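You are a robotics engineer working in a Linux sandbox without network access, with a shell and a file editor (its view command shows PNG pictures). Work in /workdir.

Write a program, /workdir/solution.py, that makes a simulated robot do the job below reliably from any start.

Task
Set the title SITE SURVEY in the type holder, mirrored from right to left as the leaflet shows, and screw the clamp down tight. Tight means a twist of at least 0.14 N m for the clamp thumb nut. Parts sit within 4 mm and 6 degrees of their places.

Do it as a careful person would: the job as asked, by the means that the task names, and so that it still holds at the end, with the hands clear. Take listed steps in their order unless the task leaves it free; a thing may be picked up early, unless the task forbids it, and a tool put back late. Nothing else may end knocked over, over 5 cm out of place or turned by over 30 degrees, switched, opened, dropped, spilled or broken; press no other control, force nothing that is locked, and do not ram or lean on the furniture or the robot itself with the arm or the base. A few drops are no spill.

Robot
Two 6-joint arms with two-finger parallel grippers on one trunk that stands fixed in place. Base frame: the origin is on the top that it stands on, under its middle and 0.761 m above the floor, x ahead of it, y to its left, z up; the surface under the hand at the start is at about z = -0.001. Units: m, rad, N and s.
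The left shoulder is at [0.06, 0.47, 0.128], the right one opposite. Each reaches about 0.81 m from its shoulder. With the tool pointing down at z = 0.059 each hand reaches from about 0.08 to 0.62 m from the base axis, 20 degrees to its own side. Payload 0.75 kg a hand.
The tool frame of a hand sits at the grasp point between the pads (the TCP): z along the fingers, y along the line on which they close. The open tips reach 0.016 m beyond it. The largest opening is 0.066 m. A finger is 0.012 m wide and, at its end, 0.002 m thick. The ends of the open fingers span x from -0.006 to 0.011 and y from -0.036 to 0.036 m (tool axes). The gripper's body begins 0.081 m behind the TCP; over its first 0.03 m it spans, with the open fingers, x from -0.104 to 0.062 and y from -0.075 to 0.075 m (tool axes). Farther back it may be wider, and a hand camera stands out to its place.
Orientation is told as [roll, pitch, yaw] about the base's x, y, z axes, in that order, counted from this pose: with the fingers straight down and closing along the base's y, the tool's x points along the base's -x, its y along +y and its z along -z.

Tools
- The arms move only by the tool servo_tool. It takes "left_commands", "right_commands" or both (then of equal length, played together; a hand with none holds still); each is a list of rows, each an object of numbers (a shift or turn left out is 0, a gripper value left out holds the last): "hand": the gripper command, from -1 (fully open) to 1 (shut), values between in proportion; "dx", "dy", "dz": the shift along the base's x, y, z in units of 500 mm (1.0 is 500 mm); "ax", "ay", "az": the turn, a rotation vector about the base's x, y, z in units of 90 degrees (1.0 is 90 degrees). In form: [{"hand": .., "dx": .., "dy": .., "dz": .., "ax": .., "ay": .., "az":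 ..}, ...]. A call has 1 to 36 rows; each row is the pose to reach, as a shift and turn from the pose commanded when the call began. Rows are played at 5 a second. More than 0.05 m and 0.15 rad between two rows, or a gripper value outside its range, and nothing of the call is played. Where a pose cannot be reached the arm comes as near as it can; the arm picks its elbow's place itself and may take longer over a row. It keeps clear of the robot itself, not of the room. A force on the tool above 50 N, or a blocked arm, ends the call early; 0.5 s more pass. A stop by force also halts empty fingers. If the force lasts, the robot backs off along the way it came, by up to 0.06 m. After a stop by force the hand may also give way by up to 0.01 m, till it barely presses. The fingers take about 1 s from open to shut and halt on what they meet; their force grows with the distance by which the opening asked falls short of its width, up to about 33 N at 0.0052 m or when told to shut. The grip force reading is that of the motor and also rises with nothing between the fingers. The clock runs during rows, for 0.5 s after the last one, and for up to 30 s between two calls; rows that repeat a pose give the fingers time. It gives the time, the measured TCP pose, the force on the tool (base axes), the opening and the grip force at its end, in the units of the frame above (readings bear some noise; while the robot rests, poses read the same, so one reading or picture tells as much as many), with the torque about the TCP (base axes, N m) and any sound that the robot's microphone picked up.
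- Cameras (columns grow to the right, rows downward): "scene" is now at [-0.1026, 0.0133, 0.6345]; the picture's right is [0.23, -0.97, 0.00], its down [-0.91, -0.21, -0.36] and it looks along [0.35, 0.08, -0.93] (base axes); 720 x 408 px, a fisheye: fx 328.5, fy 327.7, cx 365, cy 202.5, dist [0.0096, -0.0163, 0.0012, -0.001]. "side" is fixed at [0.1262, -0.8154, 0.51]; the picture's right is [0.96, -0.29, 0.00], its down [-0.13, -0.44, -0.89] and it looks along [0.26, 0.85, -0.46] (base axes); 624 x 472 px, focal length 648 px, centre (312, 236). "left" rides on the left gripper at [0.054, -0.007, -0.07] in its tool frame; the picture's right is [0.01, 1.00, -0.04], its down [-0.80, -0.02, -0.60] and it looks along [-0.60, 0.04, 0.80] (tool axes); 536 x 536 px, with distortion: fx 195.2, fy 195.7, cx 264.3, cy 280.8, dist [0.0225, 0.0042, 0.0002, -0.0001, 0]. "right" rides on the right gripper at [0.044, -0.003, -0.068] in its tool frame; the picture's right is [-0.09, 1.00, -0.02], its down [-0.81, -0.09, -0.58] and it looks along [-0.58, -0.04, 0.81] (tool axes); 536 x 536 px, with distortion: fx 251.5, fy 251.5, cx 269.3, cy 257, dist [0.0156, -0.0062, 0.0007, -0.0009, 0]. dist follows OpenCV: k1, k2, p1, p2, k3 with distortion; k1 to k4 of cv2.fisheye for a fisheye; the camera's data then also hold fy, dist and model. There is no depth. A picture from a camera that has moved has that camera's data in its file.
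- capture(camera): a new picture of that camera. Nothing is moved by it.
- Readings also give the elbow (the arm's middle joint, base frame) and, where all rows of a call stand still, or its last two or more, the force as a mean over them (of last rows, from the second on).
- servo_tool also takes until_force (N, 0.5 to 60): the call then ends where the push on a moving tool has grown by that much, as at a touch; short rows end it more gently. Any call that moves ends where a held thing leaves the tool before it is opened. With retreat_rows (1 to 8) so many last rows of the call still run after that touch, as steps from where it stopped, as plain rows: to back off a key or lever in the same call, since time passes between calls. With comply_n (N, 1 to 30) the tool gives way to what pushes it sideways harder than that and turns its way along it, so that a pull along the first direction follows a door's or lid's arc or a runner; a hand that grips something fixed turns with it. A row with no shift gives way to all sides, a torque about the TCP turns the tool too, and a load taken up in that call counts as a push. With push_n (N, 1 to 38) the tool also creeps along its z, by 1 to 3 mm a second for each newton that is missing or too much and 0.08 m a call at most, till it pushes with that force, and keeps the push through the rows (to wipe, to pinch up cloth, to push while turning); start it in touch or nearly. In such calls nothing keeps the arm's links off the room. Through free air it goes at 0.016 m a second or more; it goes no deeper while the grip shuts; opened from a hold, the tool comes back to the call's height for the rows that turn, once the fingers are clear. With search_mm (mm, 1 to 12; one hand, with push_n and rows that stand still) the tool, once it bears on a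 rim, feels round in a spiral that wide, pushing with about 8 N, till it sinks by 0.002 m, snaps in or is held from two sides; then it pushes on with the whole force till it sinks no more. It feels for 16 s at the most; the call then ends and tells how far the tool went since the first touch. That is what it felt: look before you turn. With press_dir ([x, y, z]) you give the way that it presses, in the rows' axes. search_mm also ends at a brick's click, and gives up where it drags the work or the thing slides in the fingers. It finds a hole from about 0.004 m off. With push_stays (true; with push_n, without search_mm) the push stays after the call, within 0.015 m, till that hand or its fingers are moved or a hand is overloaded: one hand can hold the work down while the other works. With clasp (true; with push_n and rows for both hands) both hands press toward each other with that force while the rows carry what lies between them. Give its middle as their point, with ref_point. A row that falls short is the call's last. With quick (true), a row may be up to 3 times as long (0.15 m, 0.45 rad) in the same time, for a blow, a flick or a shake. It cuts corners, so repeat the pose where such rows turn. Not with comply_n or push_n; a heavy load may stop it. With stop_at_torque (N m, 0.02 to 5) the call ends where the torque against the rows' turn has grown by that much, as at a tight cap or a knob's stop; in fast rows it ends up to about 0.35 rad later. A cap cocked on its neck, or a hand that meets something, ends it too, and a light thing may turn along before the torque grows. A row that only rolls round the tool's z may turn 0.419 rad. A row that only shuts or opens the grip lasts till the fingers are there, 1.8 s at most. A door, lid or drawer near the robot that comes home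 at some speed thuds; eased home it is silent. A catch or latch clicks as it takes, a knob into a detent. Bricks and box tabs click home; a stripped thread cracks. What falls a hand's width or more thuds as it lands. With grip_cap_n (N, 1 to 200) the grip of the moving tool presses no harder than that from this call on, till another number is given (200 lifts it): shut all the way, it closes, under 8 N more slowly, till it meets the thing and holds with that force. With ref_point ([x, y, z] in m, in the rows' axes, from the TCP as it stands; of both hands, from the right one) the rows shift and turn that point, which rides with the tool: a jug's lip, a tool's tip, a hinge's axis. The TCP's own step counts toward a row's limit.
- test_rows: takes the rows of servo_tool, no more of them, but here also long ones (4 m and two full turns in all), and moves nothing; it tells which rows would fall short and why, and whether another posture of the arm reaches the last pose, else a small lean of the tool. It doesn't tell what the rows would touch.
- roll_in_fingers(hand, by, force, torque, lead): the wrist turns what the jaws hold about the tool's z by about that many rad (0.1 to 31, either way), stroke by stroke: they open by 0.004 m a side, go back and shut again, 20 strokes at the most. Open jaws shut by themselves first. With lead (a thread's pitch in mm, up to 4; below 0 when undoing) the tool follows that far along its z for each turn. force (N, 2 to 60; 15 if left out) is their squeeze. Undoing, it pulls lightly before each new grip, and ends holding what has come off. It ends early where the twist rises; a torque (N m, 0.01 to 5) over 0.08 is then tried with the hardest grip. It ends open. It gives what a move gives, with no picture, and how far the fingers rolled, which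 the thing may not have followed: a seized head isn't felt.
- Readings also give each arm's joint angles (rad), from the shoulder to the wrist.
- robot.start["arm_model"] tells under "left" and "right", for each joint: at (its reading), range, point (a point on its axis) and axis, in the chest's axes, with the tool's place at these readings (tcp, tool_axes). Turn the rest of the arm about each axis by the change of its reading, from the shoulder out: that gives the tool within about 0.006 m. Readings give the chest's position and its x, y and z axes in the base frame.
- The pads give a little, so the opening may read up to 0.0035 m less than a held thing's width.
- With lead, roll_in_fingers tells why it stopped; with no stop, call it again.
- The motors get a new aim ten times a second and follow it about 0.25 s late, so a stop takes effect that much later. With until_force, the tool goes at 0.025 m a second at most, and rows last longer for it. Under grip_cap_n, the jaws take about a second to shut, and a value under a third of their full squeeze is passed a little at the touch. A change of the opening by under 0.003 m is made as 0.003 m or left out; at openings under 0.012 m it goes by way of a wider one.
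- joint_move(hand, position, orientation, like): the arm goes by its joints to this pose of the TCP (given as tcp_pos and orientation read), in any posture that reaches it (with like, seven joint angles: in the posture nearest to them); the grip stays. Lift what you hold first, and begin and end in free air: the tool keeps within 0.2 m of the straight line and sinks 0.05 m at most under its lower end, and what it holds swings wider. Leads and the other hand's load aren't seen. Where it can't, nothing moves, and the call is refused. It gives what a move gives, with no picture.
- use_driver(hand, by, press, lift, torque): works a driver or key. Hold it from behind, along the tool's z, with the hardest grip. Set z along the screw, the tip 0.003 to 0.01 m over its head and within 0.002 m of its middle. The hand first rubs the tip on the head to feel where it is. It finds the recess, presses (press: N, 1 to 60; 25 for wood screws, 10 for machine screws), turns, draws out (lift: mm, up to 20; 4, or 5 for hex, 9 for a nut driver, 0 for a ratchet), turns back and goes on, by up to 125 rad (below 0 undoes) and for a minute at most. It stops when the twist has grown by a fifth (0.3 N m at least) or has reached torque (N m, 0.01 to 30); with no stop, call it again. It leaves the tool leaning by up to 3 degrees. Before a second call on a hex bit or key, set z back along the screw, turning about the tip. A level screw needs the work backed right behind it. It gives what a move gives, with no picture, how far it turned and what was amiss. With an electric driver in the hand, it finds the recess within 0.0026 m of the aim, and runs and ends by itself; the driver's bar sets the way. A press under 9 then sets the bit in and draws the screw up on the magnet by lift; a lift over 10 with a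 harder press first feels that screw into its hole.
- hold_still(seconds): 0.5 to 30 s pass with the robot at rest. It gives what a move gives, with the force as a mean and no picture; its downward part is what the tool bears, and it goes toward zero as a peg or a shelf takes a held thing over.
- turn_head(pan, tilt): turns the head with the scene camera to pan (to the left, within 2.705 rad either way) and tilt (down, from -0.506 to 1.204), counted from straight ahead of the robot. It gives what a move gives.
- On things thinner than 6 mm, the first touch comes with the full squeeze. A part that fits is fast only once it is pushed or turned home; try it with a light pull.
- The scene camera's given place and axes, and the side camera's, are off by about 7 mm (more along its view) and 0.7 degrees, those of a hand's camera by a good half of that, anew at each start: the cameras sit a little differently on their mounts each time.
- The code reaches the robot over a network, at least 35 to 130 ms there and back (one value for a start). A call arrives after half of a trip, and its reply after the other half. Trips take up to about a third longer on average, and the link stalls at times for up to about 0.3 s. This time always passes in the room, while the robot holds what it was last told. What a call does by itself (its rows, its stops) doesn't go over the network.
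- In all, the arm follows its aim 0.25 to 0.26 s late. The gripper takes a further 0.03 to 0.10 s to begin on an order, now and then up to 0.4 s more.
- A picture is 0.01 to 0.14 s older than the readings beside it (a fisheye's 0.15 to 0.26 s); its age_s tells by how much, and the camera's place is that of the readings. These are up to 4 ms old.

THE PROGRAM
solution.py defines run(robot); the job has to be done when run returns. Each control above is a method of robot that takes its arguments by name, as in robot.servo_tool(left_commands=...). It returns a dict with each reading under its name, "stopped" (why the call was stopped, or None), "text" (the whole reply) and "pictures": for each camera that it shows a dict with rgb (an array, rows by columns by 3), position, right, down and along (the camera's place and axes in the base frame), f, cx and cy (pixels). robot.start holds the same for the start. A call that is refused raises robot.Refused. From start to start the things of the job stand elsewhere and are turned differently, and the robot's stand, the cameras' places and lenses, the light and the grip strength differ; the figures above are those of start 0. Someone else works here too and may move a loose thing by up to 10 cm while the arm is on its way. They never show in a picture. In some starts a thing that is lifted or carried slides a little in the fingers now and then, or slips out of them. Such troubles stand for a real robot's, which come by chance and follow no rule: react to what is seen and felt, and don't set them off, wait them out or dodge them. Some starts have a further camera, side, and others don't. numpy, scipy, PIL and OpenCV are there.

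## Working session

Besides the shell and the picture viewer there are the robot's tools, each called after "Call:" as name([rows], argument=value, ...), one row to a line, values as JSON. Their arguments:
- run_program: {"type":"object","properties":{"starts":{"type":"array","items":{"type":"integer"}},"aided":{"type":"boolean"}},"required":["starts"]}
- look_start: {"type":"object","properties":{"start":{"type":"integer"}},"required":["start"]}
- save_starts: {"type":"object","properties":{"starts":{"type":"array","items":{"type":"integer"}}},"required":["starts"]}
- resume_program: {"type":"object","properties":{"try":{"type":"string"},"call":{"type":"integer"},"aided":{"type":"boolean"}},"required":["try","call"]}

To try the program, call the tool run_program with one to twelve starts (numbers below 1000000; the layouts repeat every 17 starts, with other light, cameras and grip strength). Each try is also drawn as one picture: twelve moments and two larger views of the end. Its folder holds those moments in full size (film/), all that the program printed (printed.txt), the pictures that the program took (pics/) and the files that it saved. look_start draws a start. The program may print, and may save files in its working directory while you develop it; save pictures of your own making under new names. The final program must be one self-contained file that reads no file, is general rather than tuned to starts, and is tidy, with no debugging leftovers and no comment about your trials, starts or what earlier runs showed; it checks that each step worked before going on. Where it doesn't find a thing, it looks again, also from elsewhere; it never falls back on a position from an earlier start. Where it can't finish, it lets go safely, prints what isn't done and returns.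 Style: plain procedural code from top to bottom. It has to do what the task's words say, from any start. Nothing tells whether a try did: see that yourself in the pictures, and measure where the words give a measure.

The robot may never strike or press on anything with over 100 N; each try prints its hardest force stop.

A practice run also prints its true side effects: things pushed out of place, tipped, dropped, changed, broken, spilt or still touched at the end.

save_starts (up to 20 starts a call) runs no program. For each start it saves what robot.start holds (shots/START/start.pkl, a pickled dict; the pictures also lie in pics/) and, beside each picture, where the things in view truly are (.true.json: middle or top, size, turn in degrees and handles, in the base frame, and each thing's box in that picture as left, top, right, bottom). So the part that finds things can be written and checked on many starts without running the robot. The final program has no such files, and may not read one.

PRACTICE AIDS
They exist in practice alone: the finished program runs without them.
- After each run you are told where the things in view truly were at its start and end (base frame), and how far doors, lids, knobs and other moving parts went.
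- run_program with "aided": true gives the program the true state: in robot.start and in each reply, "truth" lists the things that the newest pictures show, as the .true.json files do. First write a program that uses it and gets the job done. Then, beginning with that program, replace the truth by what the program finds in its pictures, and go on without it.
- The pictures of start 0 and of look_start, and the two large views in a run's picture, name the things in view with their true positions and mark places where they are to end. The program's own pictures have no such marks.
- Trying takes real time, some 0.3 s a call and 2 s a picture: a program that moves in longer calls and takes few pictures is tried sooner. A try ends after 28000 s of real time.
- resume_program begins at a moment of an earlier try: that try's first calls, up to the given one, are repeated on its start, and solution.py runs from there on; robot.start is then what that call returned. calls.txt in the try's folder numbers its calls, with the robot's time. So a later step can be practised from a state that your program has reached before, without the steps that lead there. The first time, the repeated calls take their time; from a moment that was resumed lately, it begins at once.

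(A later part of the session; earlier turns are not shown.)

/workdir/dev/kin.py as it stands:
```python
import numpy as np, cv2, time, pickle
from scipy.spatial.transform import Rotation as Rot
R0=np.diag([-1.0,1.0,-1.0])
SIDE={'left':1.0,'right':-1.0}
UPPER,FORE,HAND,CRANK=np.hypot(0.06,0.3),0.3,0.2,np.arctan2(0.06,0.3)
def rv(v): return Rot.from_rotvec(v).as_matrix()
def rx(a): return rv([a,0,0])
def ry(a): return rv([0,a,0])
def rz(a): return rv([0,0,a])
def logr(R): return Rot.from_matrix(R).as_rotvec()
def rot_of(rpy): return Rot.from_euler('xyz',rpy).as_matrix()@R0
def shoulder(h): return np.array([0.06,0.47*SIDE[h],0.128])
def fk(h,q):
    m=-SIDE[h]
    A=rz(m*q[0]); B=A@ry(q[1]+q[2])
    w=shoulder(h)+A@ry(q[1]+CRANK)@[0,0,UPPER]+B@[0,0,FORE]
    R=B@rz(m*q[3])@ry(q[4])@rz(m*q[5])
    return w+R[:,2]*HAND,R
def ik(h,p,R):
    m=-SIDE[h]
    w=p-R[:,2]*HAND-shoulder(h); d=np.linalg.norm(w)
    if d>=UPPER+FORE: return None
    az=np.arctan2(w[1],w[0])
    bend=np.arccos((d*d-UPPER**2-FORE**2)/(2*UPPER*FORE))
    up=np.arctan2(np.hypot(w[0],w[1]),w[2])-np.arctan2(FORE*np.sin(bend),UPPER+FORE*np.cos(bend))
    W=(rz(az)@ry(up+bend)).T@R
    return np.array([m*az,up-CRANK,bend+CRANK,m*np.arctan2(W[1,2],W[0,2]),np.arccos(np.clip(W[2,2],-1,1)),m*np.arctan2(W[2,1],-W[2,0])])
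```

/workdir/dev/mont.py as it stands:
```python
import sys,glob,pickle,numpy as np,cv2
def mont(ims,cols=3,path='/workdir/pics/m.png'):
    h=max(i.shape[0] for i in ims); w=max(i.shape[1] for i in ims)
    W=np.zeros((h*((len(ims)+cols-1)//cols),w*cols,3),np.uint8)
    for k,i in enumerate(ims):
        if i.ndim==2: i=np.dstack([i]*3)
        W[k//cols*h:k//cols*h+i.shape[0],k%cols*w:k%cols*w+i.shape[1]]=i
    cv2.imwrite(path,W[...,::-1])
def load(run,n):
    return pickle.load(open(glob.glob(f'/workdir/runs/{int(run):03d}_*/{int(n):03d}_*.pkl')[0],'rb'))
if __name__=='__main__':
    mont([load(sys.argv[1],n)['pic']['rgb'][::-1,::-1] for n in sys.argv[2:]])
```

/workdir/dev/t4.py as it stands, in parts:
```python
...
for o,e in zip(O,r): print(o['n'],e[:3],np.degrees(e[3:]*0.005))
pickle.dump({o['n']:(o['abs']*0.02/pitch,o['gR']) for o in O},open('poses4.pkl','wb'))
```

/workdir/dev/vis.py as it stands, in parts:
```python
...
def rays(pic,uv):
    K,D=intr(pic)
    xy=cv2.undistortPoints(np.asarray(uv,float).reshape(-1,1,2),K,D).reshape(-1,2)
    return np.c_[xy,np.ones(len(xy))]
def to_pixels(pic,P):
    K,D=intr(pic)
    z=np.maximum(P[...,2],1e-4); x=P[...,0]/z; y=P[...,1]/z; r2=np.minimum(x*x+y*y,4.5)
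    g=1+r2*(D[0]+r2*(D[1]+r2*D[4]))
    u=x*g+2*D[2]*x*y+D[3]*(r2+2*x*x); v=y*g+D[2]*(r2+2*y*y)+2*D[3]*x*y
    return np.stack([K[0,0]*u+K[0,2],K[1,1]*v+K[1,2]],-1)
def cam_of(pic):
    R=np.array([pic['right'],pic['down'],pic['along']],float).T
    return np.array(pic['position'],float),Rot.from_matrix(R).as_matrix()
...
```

```bash
cd /workdir/dev; python3 -c "import matplotlib; print(matplotlib.__version__)"; cat > t5.py <<'E'
from vis import *
np.set_printoptions(precision=1,suppress=True,linewidth=200)
L=pickle.load(open('../runs/004_start1/log.pkl','rb'))
L=[l for l in L if l['h']=='left'][-149:]
h='left'
p0=None
for i,l in enumerate(L):
    r=l['r']; p,T=np.array(r[h+'_tcp_pos']),rot_of(r[h+'_orientation'])
    q=np.delete(r[h+'_joint angles'],2); qc=ik(h,*l['cmd'])
    if p0 is None: p0=p; c0=l['cmd'][0]; q0=q; qc0=qc
    if i%2==0: print(i,r['time'],(l['cmd'][0]-c0)*1000,(p-p0)*1000,(qc-qc0)*1000,(q-q0)*1000,r['left_contact_force'])
E
python3 t5.py
```

```text
0 96.8 [0. 0. 0.] [0. 0. 0.] [0. 0. 0. 0. 0. 0.] [0. 0. 0. 0. 0. 0.] [-7.5, 8.5, -1.3]
2 98.5 [3. 0. 0.] [ 1.1 -1.8 -0.2] [-5.1  6.1 -9.7  0.5  4.2 -4.8] [  0.   5.  -9.   2.   0. -10.] [-8.3, 7.2, -0.7]
4 100.2 [6. 0. 0.] [ 3.7 -2.2  0.4] [-10.2  12.3 -19.5   1.    8.5  -9.5] [ -4.  12. -25.   2.   9. -17.] [-7.8, 7.1, -1.2]
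6 101.8 [9. 0. 0.] [ 5.8 -2.   1.5] [-15.2  18.5 -29.4   1.5  12.9 -14.2] [ -7.  15. -33.   3.  14. -19.] [-9.0, 7.4, -1.3]
8 103.5 [12.  0.  0.] [ 7.9 -1.9  1.2] [-20.2  24.8 -39.4   1.9  17.3 -18.8] [ -9.  21. -42.   3.  18. -22.] [-8.3, 8.3, -1.1]
10 105.2 [15.  0.  0.] [11.5 -2.6  0.6] [-25.1  31.2 -49.6   2.4  21.8 -23.3] [-14.  33. -61.   3.  25. -28.] [-8.7, 8.3, -1.1]
12 106.8 [12.  0.  0.] [12.4 -2.5  0.7] [-20.2  24.8 -39.4   1.9  17.3 -18.8] [-14.  35. -63.   3.  23. -28.] [2.6, -4.6, 1.6]
14 108.5 [9. 0. 0.] [11.3 -1.6 -2.1] [-15.2  18.5 -29.4   1.5  12.9 -14.2] [-14.  33. -52.   3.  18. -28.] [5.4, -4.4, 1.4]
16 110.2 [6. 0. 0.] [ 9.1  0.9 -7.1] [-10.2  12.3 -19.5   1.    8.5  -9.5] [-16.  33. -35.   3.  11. -28.] [10.1, -8.9, 0.0]
18 111.9 [3. 0. 0.] [ 7.2  0.9 -8.1] [-5.1  6.1 -9.7  0.5  4.2 -4.8] [-13.  29. -23.   3.   4. -24.] [9.1, -9.3, 0.1]
20 113.5 [0. 0. 0.] [ 4.1  0.7 -7.8] [0. 0. 0. 0. 0. 0.] [ -7.  21. -11.   3.  -1. -19.] [9.5, -8.8, -0.9]
22 115.2 [-3.  0.  0.] [ 0.3  0.  -8.4] [ 5.2 -6.1  9.6 -0.5 -4.2  4.9] [ -2.  14.   3.   3.  -8. -14.] [9.0, -8.4, -0.4]
24 116.9 [-6.  0.  0.] [-2.6  0.3 -7.8] [ 10.4 -12.1  19.   -1.1  -8.3   9.8] [  3.   7.  14.   3. -12. -10.] [8.7, -8.9, -0.6]
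26 118.6 [-9.  0.  0.] [-5.2 -0.2 -6.5] [ 15.6 -18.   28.3  -1.6 -12.4  14.8] [  7.   0.  21.   3. -12.  -7.] [8.0, -7.8, -1.1]
28 120.2 [-6.  0.  0.] [-5.2 -0.3 -6.5] [ 10.4 -12.1  19.   -1.1  -8.3   9.8] [  7.   0.  21.   3. -12.  -5.] [4.6, -5.9, -1.2]
30 121.9 [-3.  0.  0.] [-5.2 -0.4 -6.4] [ 5.2 -6.1  9.6 -0.5 -4.2  4.9] [  7.   0.  21.   3. -12.  -5.] [-3.7, 3.4, -2.3]
32 123.7 [0. 0. 0.] [-2.8 -2.2 -2.1] [0. 0. 0. 0. 0. 0.] [ 7.  2.  5.  3. -7. -8.] [-6.5, 6.9, -2.0]
34 125.4 [0. 3. 0.] [-2.1 -1.2 -2. ] [-4.5 -6.9 10.9  1.1 -3.3 -5.5] [  3.   2.   5.   3.  -5. -10.] [3.4, -3.2, -0.4]
36 127.1 [0. 6. 0.] [-0.5  1.5 -4.1] [ -9.1 -13.8  21.7   2.2  -6.5 -11.1] [ -2.   2.  12.   3.  -8. -15.] [6.7, -8.0, 0.4]
38 128.7 [0. 9. 0.] [-1.2  5.  -6.5] [-13.7 -20.6  32.3   3.3  -9.7 -16.7] [ -6.  -4.  28.   3. -15. -21.] [7.9, -9.6, -0.6]
40 130.4 [ 0. 12.  0.] [-1.3  7.5 -6.8] [-18.4 -27.3  42.9   4.4 -12.7 -22.3] [ -9. -11.  42.   3. -20. -24.] [7.5, -9.8, -0.6]
42 132.1 [ 0. 15.  0.] [-1.2 11.1 -6.6] [-23.1 -34.1  53.3   5.5 -15.7 -28. ] [-14. -19.  54.   3. -26. -29.] [8.0, -8.2, 0.3]
44 133.8 [ 0. 12.  0.] [-1.7 11.6 -6.6] [-18.4 -27.3  42.9   4.4 -12.7 -22.3] [-14. -19.  54.   3. -22. -29.] [0.9, -0.5, -3.2]
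46 135.4 [0. 9. 0.] [-0.9 11.2 -5.1] [-13.7 -20.6  32.3   3.3  -9.7 -16.7] [-14. -19.  49.   3. -19. -29.] [-2.2, 3.4, -2.9]
48 137.1 [0. 6. 0.] [ 1.8  8.3 -0.2] [ -9.1 -13.8  21.7   2.2  -6.5 -11.1] [-14. -19.  31.   3. -14. -28.] [-6.8, 7.8, -2.3]
50 138.8 [0. 3. 0.] [2.3 5.4 1.1] [-4.5 -6.9 10.9  1.1 -3.3 -5.5] [-11. -12.  17.   3.  -8. -24.] [-6.7, 8.0, -1.1]
52 140.4 [0. 0. 0.] [ 1.4  2.5 -0.3] [0. 0. 0. 0. 0. 0.] [ -7.  -5.  10.   3.  -7. -19.] [-6.5, 7.9, 0.1]
54 142.1 [ 0. -3.  0.] [ 1.7 -1.2  0.2] [  4.5   7.  -11.   -1.1   3.4   5.5] [ -2.   5.  -9.   3.   0. -14.] [-6.4, 9.1, -1.3]
56 143.8 [ 0. -6.  0.] [ 1.5 -4.   0.8] [  8.9  14.  -22.2  -2.2   6.8  10.9] [  1.  10. -23.   3.   9. -10.] [-6.2, 8.9, -0.2]
58 145.5 [ 0. -9.  0.] [ 2.4 -6.6  0.8] [ 13.3  21.1 -33.4  -3.2  10.4  16.3] [  5.  21. -39.   3.  14.  -7.] [-6.6, 8.3, -1.6]
60 147.1 [ 0. -6.  0.] [ 2.8 -7.1  0.8] [  8.9  14.  -22.2  -2.2   6.8  10.9] [  5.  21. -39.   3.  11.  -7.] [2.8, -2.3, 1.7]
62 148.8 [ 0. -3.  0.] [ 0.9 -5.  -4. ] [  4.5   7.  -11.   -1.1   3.4   5.5] [  5.  21. -23.   3.   4.  -7.] [5.8, -7.6, 0.6]
64 150.5 [0. 0. 0.] [-0.7 -3.3 -7.8] [0. 0. 0. 0. 0. 0.] [ 5. 21. -9.  3. -3. -8.] [7.2, -9.6, 0.0]
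66 152.2 [0. 0. 3.] [-2.3 -1.7 -6.7] [ 0.  -3.7 -5.  -0.8  8.5  1.5] [ 5. 17. -9.  3.  7. -8.] [1.0, -1.3, -3.6]
68 153.8 [0. 0. 6.] [-2.7 -1.1 -5.3] [  0.   -7.3 -10.   -1.5  17.1   3. ] [ 5. 14. -9.  3. 13. -8.] [1.4, -2.5, -4.4]
70 155.5 [0. 0. 9.] [-2.4 -1.4 -2.8] [  0.  -10.8 -15.2  -2.2  25.7   4.5] [  5.  15. -18.   3.  23.  -8.] [-1.2, -0.6, -3.9]
72 157.5 [ 0.  0. 12.] [-2.1 -1.6  0.5] [  0.  -14.2 -20.5  -2.9  34.3   6. ] [  5.  14. -26.   3.  32.  -8.] [-1.3, 0.0, -4.1]
74 159.2 [ 0.  0. 15.] [-2.4 -1.5  2.9] [  0.  -17.6 -25.9  -3.6  43.    7.5] [  5.  10. -30.   3.  41.  -8.] [-1.5, 0.5, -3.6]
76 160.8 [ 0.  0. 12.] [-1.1 -2.7  4. ] [  0.  -14.2 -20.5  -2.9  34.3   6. ] [  5.   8. -32.   3.  34.  -8.] [5.1, -5.9, -0.8]
78 162.5 [0. 0. 9.] [-0.3 -3.6  4.2] [  0.  -10.8 -15.2  -2.2  25.7   4.5] [  5.   8. -32.   3.  27.  -8.] [5.7, -7.3, -0.2]
80 164.2 [0. 0. 6.] [-0.6 -3.3  1.6] [  0.   -7.3 -10.   -1.5  17.1   3. ] [  5.   8. -23.   3.  18.  -8.] [5.8, -7.4, 0.6]
82 165.8 [0. 0. 3.] [-0.8 -3.1 -0.6] [ 0.  -3.7 -5.  -0.8  8.5  1.5] [  5.   8. -14.   3.   7.  -8.] [6.0, -7.2, 0.8]
84 167.5 [0. 0. 0.] [-0.6 -3.1 -2.4] [0. 0. 0. 0. 0. 0.] [ 5.  8. -7.  3. -1. -8.] [5.0, -6.5, 1.1]
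86 169.2 [ 0.  0. -3.] [-0.4 -3.5 -3. ] [ 0.   3.8  4.9  0.8 -8.5 -1.5] [ 5.  8. -5.  3. -7. -8.] [3.2, -4.2, 1.2]
88 170.9 [ 0.  0. -6.] [-0.2 -3.6 -4.9] [  0.    7.6   9.6   1.6 -17.   -3.1] [  5.   8.   0.   3. -15.  -8.] [3.1, -5.0, 2.4]
90 172.6 [ 0.  0. -9.] [ 0.4 -4.1 -5.5] [  0.   11.5  14.3   2.4 -25.5  -4.6] [  5.   8.   3.   3. -24. -10.] [1.5, -3.4, 2.8]
92 174.2 [ 0.  0. -6.] [ 0.  -3.6 -5.7] [  0.    7.6   9.6   1.6 -17.   -3.1] [  5.   8.   5.   3. -22. -12.] [2.3, -3.3, 1.8]
94 175.9 [ 0.  0. -3.] [-1.1 -2.4 -5.8] [ 0.   3.8  4.9  0.8 -8.5 -1.5] [  5.   8.   5.   3. -14. -10.] [-2.9, 1.1, -1.3]
96 177.6 [0. 0. 0.] [-2.3 -1.5 -6. ] [0. 0. 0. 0. 0. 0.] [  5.   8.   3.   3.  -7. -10.] [-5.5, 5.6, -3.5]
98 179.3 [0. 0. 0.] [-1.3  0.4 -2.6] [  5.9   8.2 -15.7 -17.7  20.9  15.5] [  5.   8.  -7.  -7.  13. -12.] [-5.1, 7.2, -2.0]
100 181.1 [0. 0. 0.] [1.3 2.3 0.6] [ 11.7  16.7 -31.5 -34.8  41.9  30.1] [  5.  14. -28. -23.  37.  -3.] [-7.0, 7.7, -1.5]
102 182.7 [0. 0. 0.] [ 1.7 -1.6  0.5] [  5.9   8.2 -15.7 -17.7  20.9  15.5] [  5.  14. -28. -12.  21.  -1.] [3.3, -3.8, 2.5]
104 184.5 [0. 0. 0.] [ 0.1 -3.2 -3.1] [ 0.  0. -0. -0.  0. -0.] [  5.  14. -14.   0.   4.  -3.] [5.4, -6.3, 0.8]
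106 186.2 [0. 0. 0.] [-0.6 -3.3 -7.2] [ -5.9  -8.   15.5  18.4 -20.6 -16.3] [  1.  12.   3.  14. -17. -19.] [7.2, -9.7, -0.6]
108 187.8 [0. 0. 0.] [-1.4 -3.8 -6.8] [-11.9 -15.7  30.9  37.5 -40.9 -33.4] [ -4.   3.  17.  31. -36. -29.] [8.6, -10.1, -0.3]
110 189.5 [0. 0. 0.] [-1.3 -0.9 -5.5] [ -5.9  -8.   15.5  18.4 -20.6 -16.3] [ -4.   3.  12.  23. -17. -26.] [-3.2, 3.7, -3.6]
112 191.2 [0. 0. 0.] [ 0.6  1.8 -3.5] [ 0.  0.  0.  0.  0. -0.] [ -6.   3.   5.   3.  -3. -14.] [-4.2, 5.5, -2.5]
114 192.9 [0. 0. 0.] [-0.9  1.  -0.4] [ -6.7   8.1 -12.6  16.4  19.4 -10.1] [ -4.   3.  -5.  12.  13. -14.] [-5.9, 6.4, -1.2]
116 194.6 [0. 0. 0.] [-2.9 -1.9  1.6] [-13.2  16.3 -25.3  32.4  39.  -19.5] [ -4.  12. -25.  30.  34. -24.] [-8.6, 7.4, -1.0]
118 196.2 [0. 0. 0.] [-0.2 -2.7  0.9] [ -6.7   8.1 -12.6  16.4  19.4 -10.1] [ -4.  12. -25.  23.  21. -24.] [2.7, -3.1, 0.0]
120 197.9 [0. 0. 0.] [ 2.6 -0.6 -3.7] [ 0.  0.  0.  0.  0. -0.] [ -4.  10.  -7.   2.  -5. -17.] [7.0, -8.2, 0.6]
122 199.8 [0. 0. 0.] [ 2.7  0.3 -6.7] [  6.7  -7.9  12.5 -17.  -19.3  10.8] [  0.   8.   7.  -7. -19. -12.] [9.6, -9.0, -0.5]
124 201.5 [0. 0. 0.] [ 3.2  0.  -7. ] [ 13.6 -15.5  25.  -34.5 -38.6  22.2] [  5.   0.  21. -25. -41.   2.] [9.6, -8.3, -0.5]
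126 203.2 [0. 0. 0.] [-0.4  0.8 -5.8] [  6.7  -7.9  12.5 -17.  -19.3  10.8] [  5.   0.  21. -14. -24.  -1.] [-3.0, 3.9, -2.7]
128 204.9 [0. 0. 0.] [-1.8 -1.  -0.5] [ 0.  0.  0.  0.  0. -0.] [ 5.  0.  2. -4.  0. -1.] [-7.0, 6.2, -2.1]
130 206.5 [0. 0. 0.] [-1.9 -1.2 -0.4] [ 1.4 -1.6  2.5 -3.4 -3.9 22.6] [ 5.  0.  0. -2.  2.  5.] [-6.5, 7.6, -2.0]
132 208.2 [0. 0. 0.] [-1.5 -2.1 -0.2] [ 2.8 -3.1  5.  -7.  -7.7 45.2] [ 5.  0.  2. -2. -5. 19.] [-3.1, 2.9, 0.0]
134 209.9 [0. 0. 0.] [-1.6 -2.2  0.2] [ 1.4 -1.6  2.5 -3.4 -3.9 22.6] [ 5.  0. -2.  0. -1.  9.] [-4.0, 4.0, -0.8]
136 211.6 [0. 0. 0.] [-1.7 -2.3  0.3] [ 0.  0.  0.  0.  0. -0.] [  5.   0.  -2.   0.  -1. -12.] [-3.9, 2.3, 0.4]
138 213.2 [0. 0. 0.] [-1.7 -2.3  0.3] [ -1.3   1.6  -2.6   3.3   4.  -22.5] [  5.   0.  -2.   0.  -1. -33.] [-5.6, 4.3, -1.8]
140 214.9 [0. 0. 0.] [-1.8 -2.3  0.3] [ -2.7   3.3  -5.2   6.6   8.  -44.9] [  5.   0.  -2.   0.  -1. -43.] [-3.4, 2.7, 0.4]
142 216.6 [0. 0. 0.] [-1.  -1.6  0.3] [ -1.3   1.6  -2.6   3.3   4.  -22.5] [  3.   0.  -2.   0.  -1. -40.] [-2.9, 2.3, -0.9]
144 218.3 [0. 0. 0.] [-0.8 -1.8  0.2] [ 0.  0.  0. -0.  0.  0.] [  3.   0.  -2.   0.  -3. -21.] [-1.8, 1.3, 0.5]
146 223.9 [0. 0. 0.] [-0.7 -1.8  0.2] [ 0.  0.  0. -0.  0.  0.] [  3.   0.  -2.   0.  -3. -19.] [-1.7, 1.7, 0.4]
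148 229.6 [0. 0. 0.] [-0.7 -1.8  0.2] [ 0.  0.  0. -0.  0.  0.] [  3.   0.  -2.   0.  -3. -19.] [-2.3, 1.3, 0.4]Traceback (most recent call last):
  File "<string>", line 1, in <module>
    import matplotlib; print(matplotlib.__version__)
    ^^^^^^^^^^^^^^^^^
ModuleNotFoundError: No module named 'matplotlib'
```

```bash
cd /workdir/dev; cat > meas.py <<'E'
from vis import *
from mont import *
np.set_printoptions(precision=2,suppress=True,linewidth=200)
PO={n:((c+[0.01,-0.02,0])*1000,R) for n,(c,R) in pickle.load(open('poses4.pkl','rb')).items()}
PIC={n:load(4,n)['pic'] for n in PO}
def tri(*obs):
    A=np.zeros((3,3)); b=np.zeros(3); L=[]
    for n,x,y in obs:
        c,R=PO[n]; d=R@rays(PIC[n],[535-x,535-y])[0]; d/=np.linalg.norm(d)
        Q=np.eye(3)-np.outer(d,d); A+=Q; b+=Q@c; L.append((Q,c))
    p=np.linalg.solve(A,b)
    return p,[round(float(np.linalg.norm(Q@(p-c))),2) for Q,c in L]
def plane(n,o,a,b,ra,rb,res,tick=10,gain=1):
    c,R=PO[n]
    A,B=np.meshgrid(np.arange(ra[0],ra[1],res*np.sign(ra[1]-ra[0])),np.arange(rb[0],rb[1],res*np.sign(rb[1]-rb[0])))
    P=np.array(o,float)+A[...,None]*np.array(a)+B[...,None]*np.array(b)
    uv=to_pixels(PIC[n],(P-c)@R).astype(np.float32)
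    im=cv2.remap(PIC[n]['rgb'],uv[...,0],uv[...,1],cv2.INTER_CUBIC)
    im=(255*(im/255.)**(1/gain)).astype(np.uint8)
    for t in range(-1000,1000,tick):
        i=int(round((t-ra[0])/res*np.sign(ra[1]-ra[0]))); j=int(round((t-rb[0])/res*np.sign(rb[1]-rb[0])))
        if 0<=i<im.shape[1]: im[:8,i]=(255,0,0); cv2.putText(im,str(t),(i+2,16),0,0.35,(255,0,0))
        if 0<=j<im.shape[0]: im[j,:8]=(255,0,0); cv2.putText(im,str(t),(9,j+4),0,0.35,(255,0,0))
    return im
E
cat > t6.py <<'E'
from meas import *
print('BL',tri((7,180,234),(10,180,184),(14,35,316)))
print('FL',tri((7,150,336),(8,112,343),(20,313,226)))
print('FR',tri((7,527,377),(10,504,330),(14,192,28)))
print('stud top',tri((7,236,306),(8,223,298),(20,290,262)),tri((7,461,330),(8,467,326),(14,148,59)))
print('holes',tri((10,240,408),(14,258,246),(7,221,499)),tri((10,431,467),(14,302,78)))
mont([plane(14,(0,0,8),(0,1,0),(1,0,0),(115,-115),(70,-30),0.2),plane(20,(0,0,8),(0,1,0),(1,0,0),(115,-115),(70,-30),0.2),
np.hstack([plane(12,(0,96,0),(1,0,0),(0,0,1),(55,-25),(25,-5),0.1,5,1.5),plane(15,(0,71,0),(1,0,0),(0,0,1),(-70,-110),(25,-5),0.1,5,2.5)])],1)
E
python3 t6.py
```

```text
BL (array([39.14, 95.82, 18.42]), [0.37, 0.3, 0.23])
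FL (array([-20.7 ,  97.42,   6.42]), [1.03, 0.19, 0.93])
FR (array([-21.65, -96.1 ,   8.73]), [0.31, 0.13, 0.38])
stud top (array([-8.46, 51.88, 28.  ]), [0.32, 0.19, 0.18]) (array([ -8.61, -52.65,  27.94]), [0.37, 0.27, 0.63])
holes (array([-79.58,  45.55,  13.32]), [0.31, 0.09, 0.25]) (array([-96.  , -57.12,  13.89]), [0.0, 0.0])
```

View /workdir/pics/m.png

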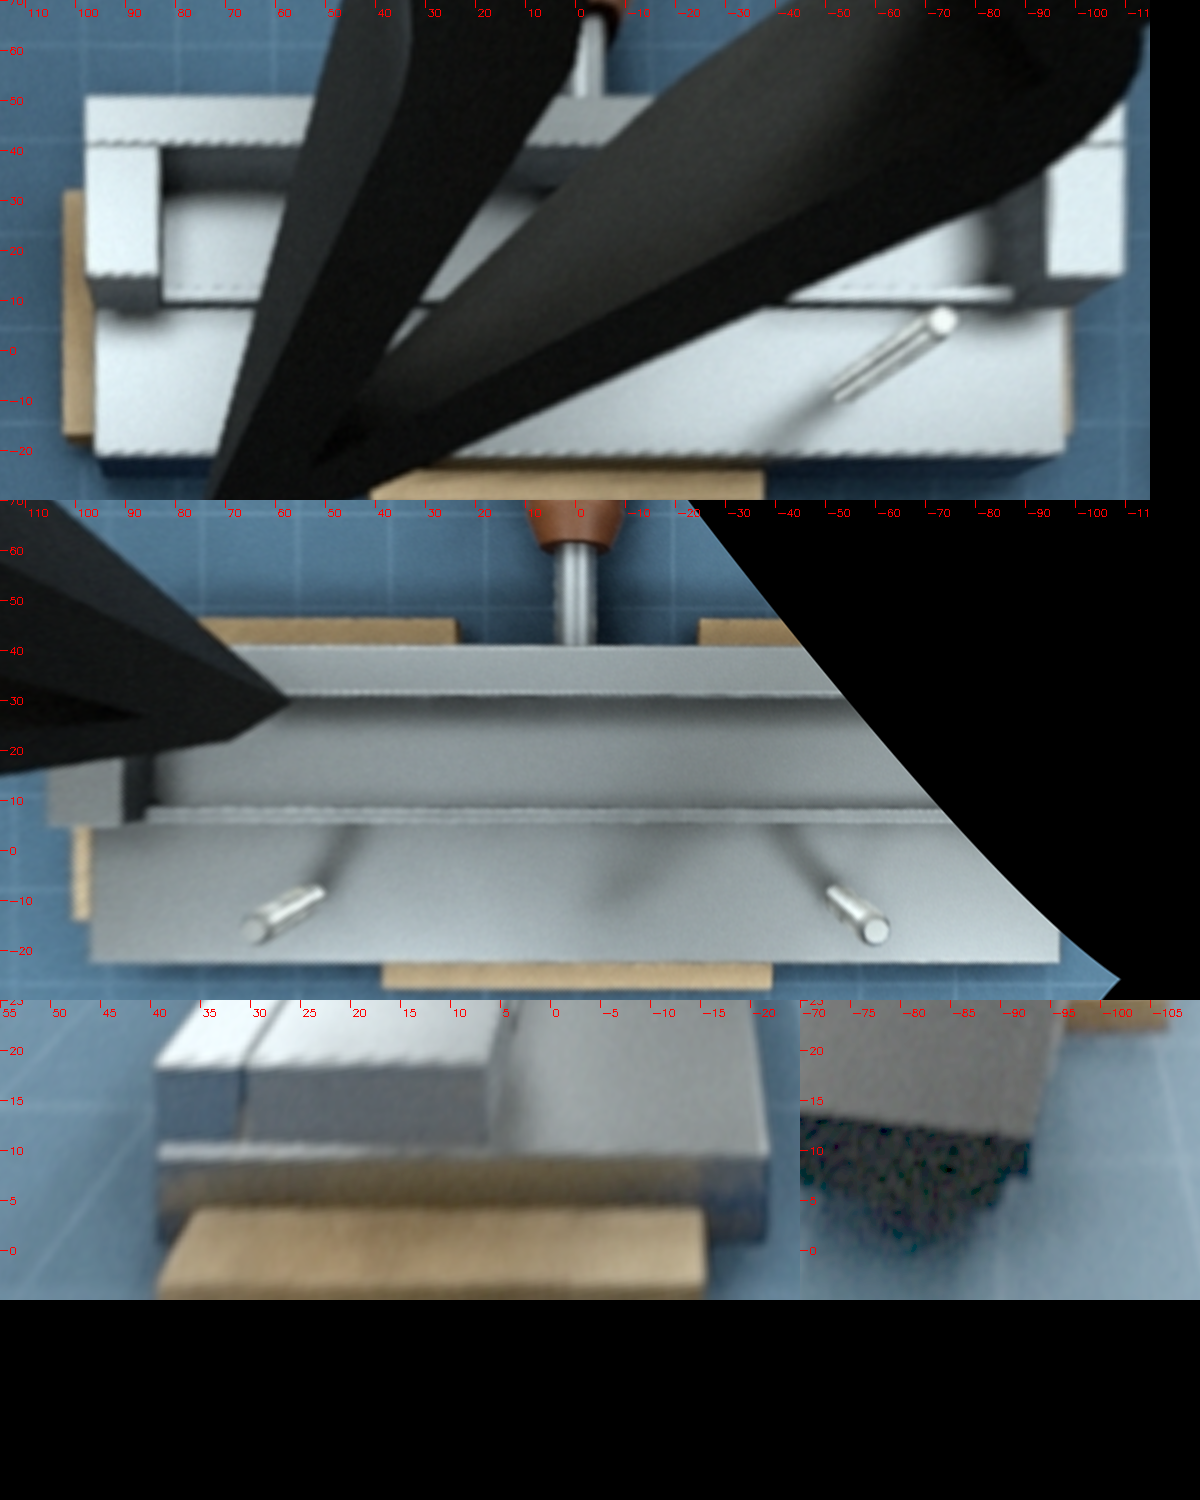

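```bash
cd /workdir/dev; cat > t7.py <<'E'
from meas import *
def crop(n,u,v,r,z,g=1.0):
    im=cv2.resize(load(4,n)['pic']['rgb'][v-r:v+r,u-r:u+r],None,fx=z,fy=z,interpolation=cv2.INTER_CUBIC)
    return (255*(im/255.)**(1/g)).astype(np.uint8)
mont([crop(29,270,280,120,2,1.6),crop(32,270,280,120,2,1.6),crop(34,270,280,120,2,1.6),crop(23,270,240,80,3),crop(27,270,240,80,3),crop(26,270,220,80,3),crop(25,270,240,80,3),crop(22,270,220,80,3),crop(24,270,240,80,3)],3)
E
python3 t7.py
```

```text
(no output)
```

View /workdir/pics/m.png

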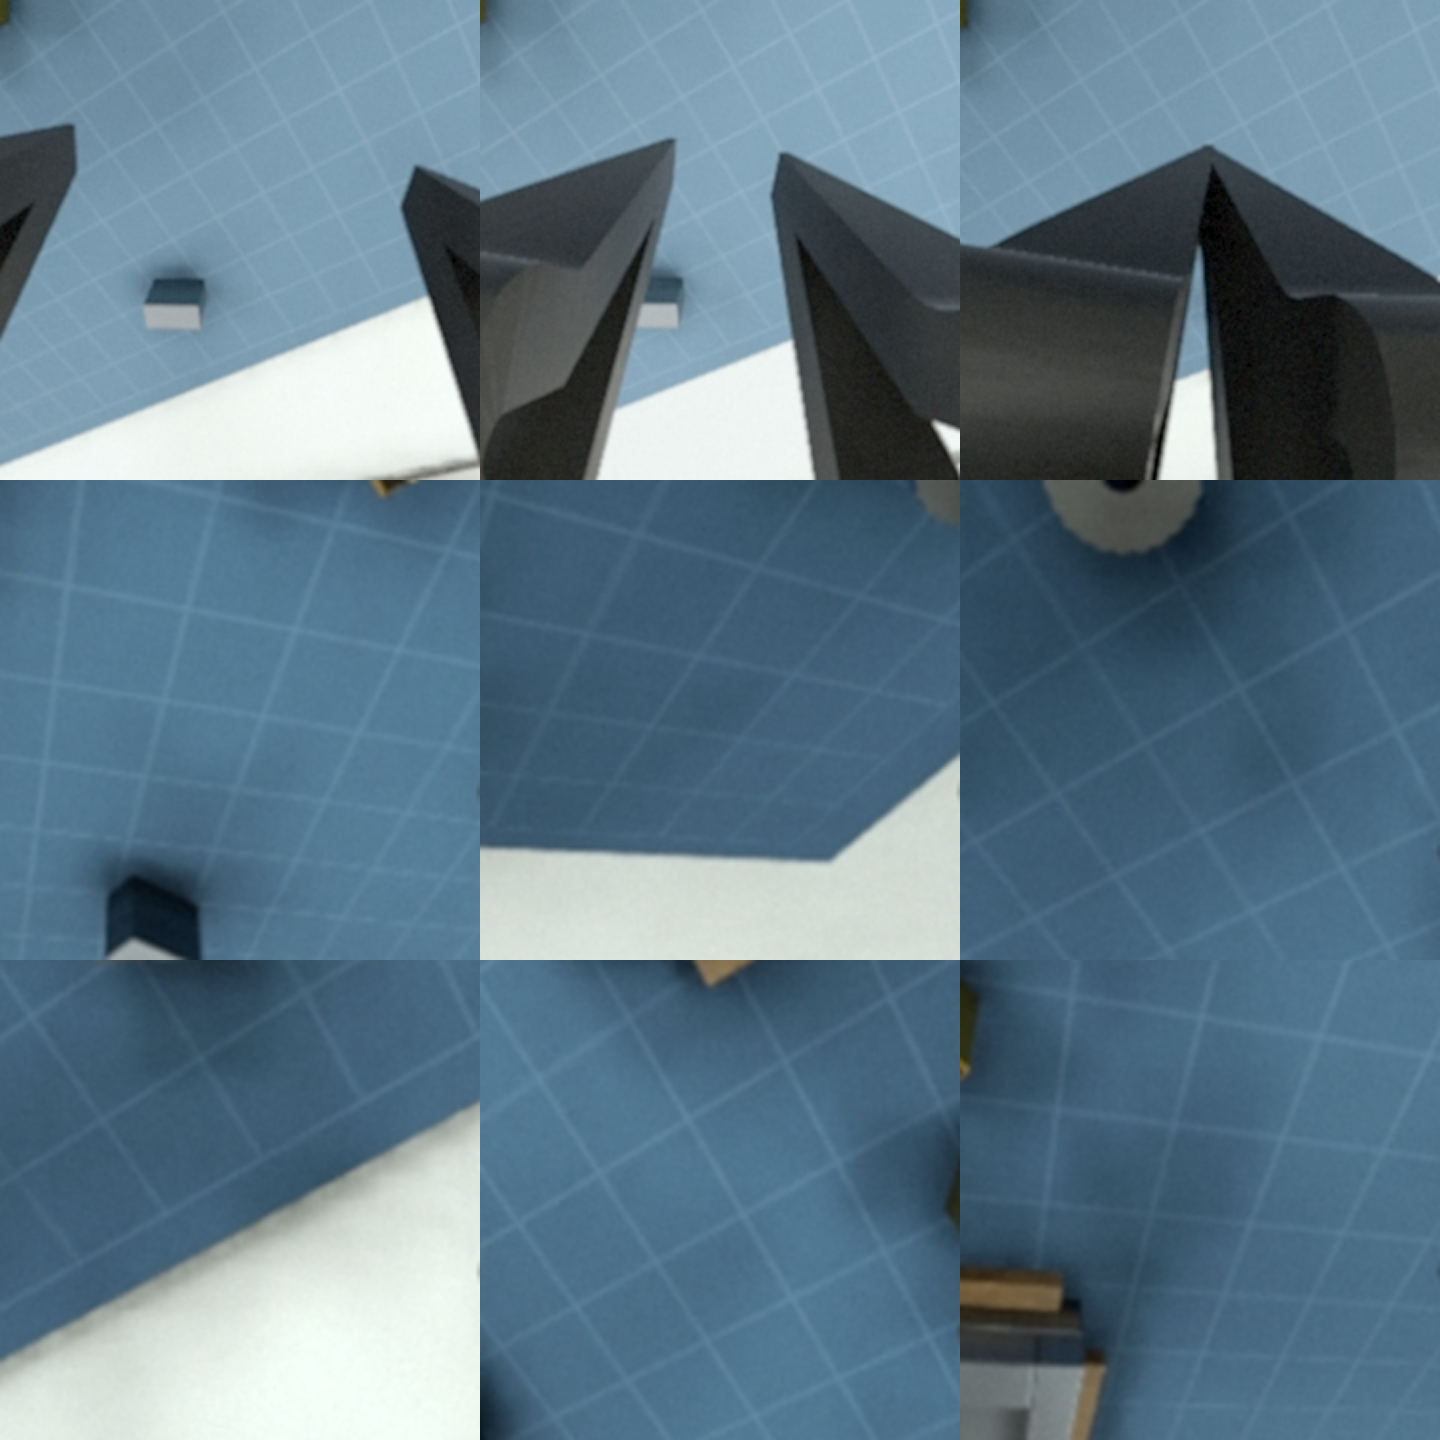

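```bash
cd /workdir/dev; cat > t7.py <<'E'
from meas import *
d=load(4,29); pic=d['pic']; c,R=cam_of(pic); h='left'
p,T=np.array(d['last'][h+'_tcp_pos']),rot_of(d['last'][h+'_orientation'])
mc,mR=T.T@(c-p)*1000,T.T@R
print(mc)
def trif(obs,mc,mR):
    A=np.zeros((3,3)); b=np.zeros(3); L=[]
    for y,u,v in obs:
        dd=mR@rays(pic,[u,v])[0]; dd/=np.linalg.norm(dd); cc=mc-[0,y,0]
        Q=np.eye(3)-np.outer(dd,dd); A+=Q; b+=Q@cc; L.append((Q,cc))
    p=np.linalg.solve(A,b)
    return p,[round(float(np.linalg.norm(Q@(p-c))),2) for Q,c in L]
for m,r in ((mc,mR),(mc+[-0.54,-6.63,-5.74],rx(np.radians(0.23))@mR)):
    print(trif([(-33,186.8,221.8),(33,357.8,242.3)],m,r),trif([(-33,187.8,247.3),(33,350.3,263.3)],m,r),trif([(-10,247.3,228.8),(10,300,235.5)],m,r))
def crop(n,P,r,z,g=1.0):
    c,R=PO[n]; u,v=to_pixels(PIC[n],(np.array(P)-c)@R)
    im=cv2.resize(cv2.getRectSubPix(PIC[n]['rgb'],(2*r,2*r),(u,v)),None,fx=z,fy=z,interpolation=cv2.INTER_CUBIC)
    return (255*(im/255.)**(1/g)).astype(np.uint8)
def tm(p): return rz(np.radians(-1.13))@(np.array(p)-[0.3413,0.0928,-0.0013])/0.926*1000
V=tm([0.331,0.238,0.01]); N=tm([0.374,0.392,0.008]); SP=tm([0.449,0.232,0.008]); U=tm([0.213,0.199,0.01])
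print(V,N,SP,U)
mont([crop(23,V,60,3),crop(24,V,60,3),crop(15,U,90,2),crop(27,N,60,3,1.3),crop(26,N,60,3,1.3),crop(25,SP,60,3,1.3)],3)
E
python3 t7.py
```

```text
[ 48.12  -0.64 -66.78]
(array([ 9.15,  7.32, 20.95]), [0.03, 0.03]) (array([-1.03,  7.38, 20.8 ]), [0.44, 0.44]) (array([ 9.79,  6.98, 19.52]), [0.08, 0.08])
(array([ 8.6 ,  0.3 , 15.27]), [0.02, 0.02]) (array([-1.59,  0.36, 15.11]), [0.5, 0.5]) (array([ 9.24,  0.  , 13.83]), [0.06, 0.06])
[ -8.03 156.99  12.2 ] [ 41.68 322.35  10.04] [119.25 148.    10.04] [-136.26  117.4    12.2 ]
```

View /workdir/pics/m.png

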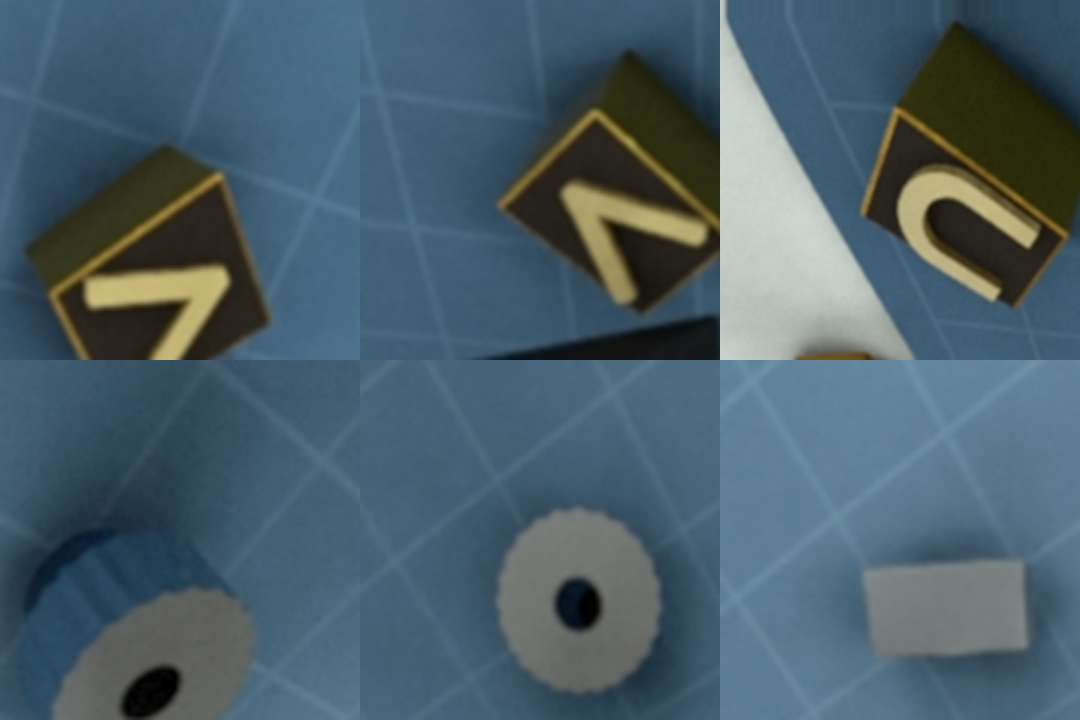

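```bash
cd /workdir/dev; cat > t5.py <<'E'
from vis import *
np.set_printoptions(precision=1,suppress=True,linewidth=200)
L=pickle.load(open('../runs/004_start1/log.pkl','rb'))
L=[l for l in L if l['h']=='left']
h='left'; qp=None
for i,l in enumerate(L[:24]):
    r=l['r']; p,T=np.array(r[h+'_tcp_pos']),rot_of(r[h+'_orientation'])
    q=ik(h,p,T); qc=ik(h,*l['cmd'])
    if qp is not None: print(i,np.round(q[1:3],2),''.join('+' if v>0.04 else '-' if v<-0.04 else '0' for v in qc-qp),(qc-q)*1000)
    qp=qc
Q=np.array([ik(h,np.array(l['r'][h+'_tcp_pos']),rot_of(l['r'][h+'_orientation'])) for l in L[-4:]])
print(Q.std(0)*1000)
h='right'
P=np.array([l['r'][h+'_tcp_pos']+l['r'][h+'_orientation'] for l in L[5:]]); print(P.std(0)*1e4, np.diff(P,axis=0).std(0)*1e4/1.41)
print(P[20:40,:3].T*1000)
Q=np.array([ik(h,np.array(l['r'][h+'_tcp_pos']),rot_of(l['r'][h+'_orientation'])) for l in L[5:]]); print(Q.std(0)*1000)
print(np.array([l['r']['chest position'] for l in L[25:45]]).T*1000)
E
python3 t5.py
```

```text
1 [0.7 0.9] ++--++ [  5.3  16.6 -58.1  -6.2  30.8   6.6]
2 [0.5 1.5] --++-- [ -4.7 -19.8 -13.5   1.1  17.8  -6.6]
3 [0.7 1.2] ++--++ [  1.8   0.6 -29.3  -0.6  16.5   4.4]
4 [0.7 1.1] ++-0-- [  2.4  -0.4 -22.9  -2.4   7.5  -3.4]
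5 [0.7 1.1] 0--0+0 [  8.3 -23.2 -32.6  -3.8  17.1  -1.7]
6 [0.5 1.3] +-++++ [ -0.1 -16.3 -10.4   7.6   9.5  -3.5]
7 [0.4 1.7] 0-+0-0 [  5.4  -5.8 -14.9   8.2   3.5   1.9]
8 [0.3 1.9] +-+--+ [ -1.6  -6.4 -15.7  18.    2.4 -15.5]
9 [0.5 1.5] 0+-++- [ -6.2  10.5 -29.2  15.8   4.5 -19.1]
10 [0.6 1.4] -+-++- [ -2.6  13.  -24.7   8.5  11.7 -10.7]
11 [0.3 1.8] +-+--- [ 12.5 -12.5  -5.9 -18.7  -5.4   9.3]
12 [0.2 2.1] --++-- [  6.3 -11.6  -3.1 -11.6 -23.3  13. ]
13 [0.5 1.5] ++--++ [ 10.7   8.4 -18.9 -13.9   0.3   8.3]
14 [0.5 1.6] +-++0+ [  6.7  -8.   -6.9 -11.1   1.1  10.6]
15 [0.  2.3] --++-- [  5.1  -4.3  -0.4 -10.3 -22.6  14.3]
16 [0.3 2. ] ++--++ [ -4.1   7.9 -23.3  17.5  -5.3  -7.9]
17 [0.5 1.5] -+-++- [-10.4  15.1 -26.8  12.    8.9 -13.9]
18 [0.4 1.7] +-+--+ [ -2.9 -10.1   1.3  16.3 -27.5 -11.4]
19 [0.4 1.5] -+-0+- [-13.6  -6.2   6.2  17.2 -31.5 -23.1]
20 [0.4 1.6] --+0-- [  -43.7   -88.4   111.1     6.6   -67.3 -5665.6]
21 [0.4 1.6] ++-+++ [   37.4    -6.9    47.5   103.7    62.3 -5622.8]
22 [0.2 1.9] --+--+ [ 118.7  -76.9  106.8 -148.4   26.5  859.1]
23 [0.3 1.9] ++0-0- [ 165.8  -60.7  157.8 -183.9   -7.5  934.6]
[0. 0. 0. 0. 0. 0.]
[0.6 0.6 0.6 9.3 0.  0. ] [0.1 0.1 0.1 1.1 0.  0. ]
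[[ 278.1  278.1  278.   278.   278.   278.   278.   278.   278.   278.   278.   278.   278.   278.   278.   278.   278.   278.   278.   278. ]
 [-297.8 -297.8 -297.8 -297.8 -297.8 -297.8 -297.8 -297.8 -297.8 -297.8 -297.8 -297.8 -297.8 -297.8 -297.8 -297.8 -297.8 -297.8 -297.8 -297.8]
 [ 229.   229.   229.   229.   229.   229.   229.   229.   229.   229.   229.   229.   229.   229.   229.   229.   229.   229.   229.   229. ]]
[0.5 0.3 0.2 0.7 0.4 0.5]
[[ -0.1  -0.1  -0.1  -0.1  -0.1  -0.1  -0.1  -0.1  -0.1  -0.1  -0.1  -0.1  -0.1  -0.1  -0.1  -0.1  -0.1  -0.1  -0.1  -0.1]
 [  0.    0.    0.    0.    0.    0.    0.    0.    0.    0.    0.    0.    0.    0.    0.    0.    0.    0.    0.    0. ]
 [128.  128.  128.  128.  128.  128.  128.  128.  128.  128.  128.  128.  128.  128.  128.  128.  128.  128.  128.  128. ]]
```

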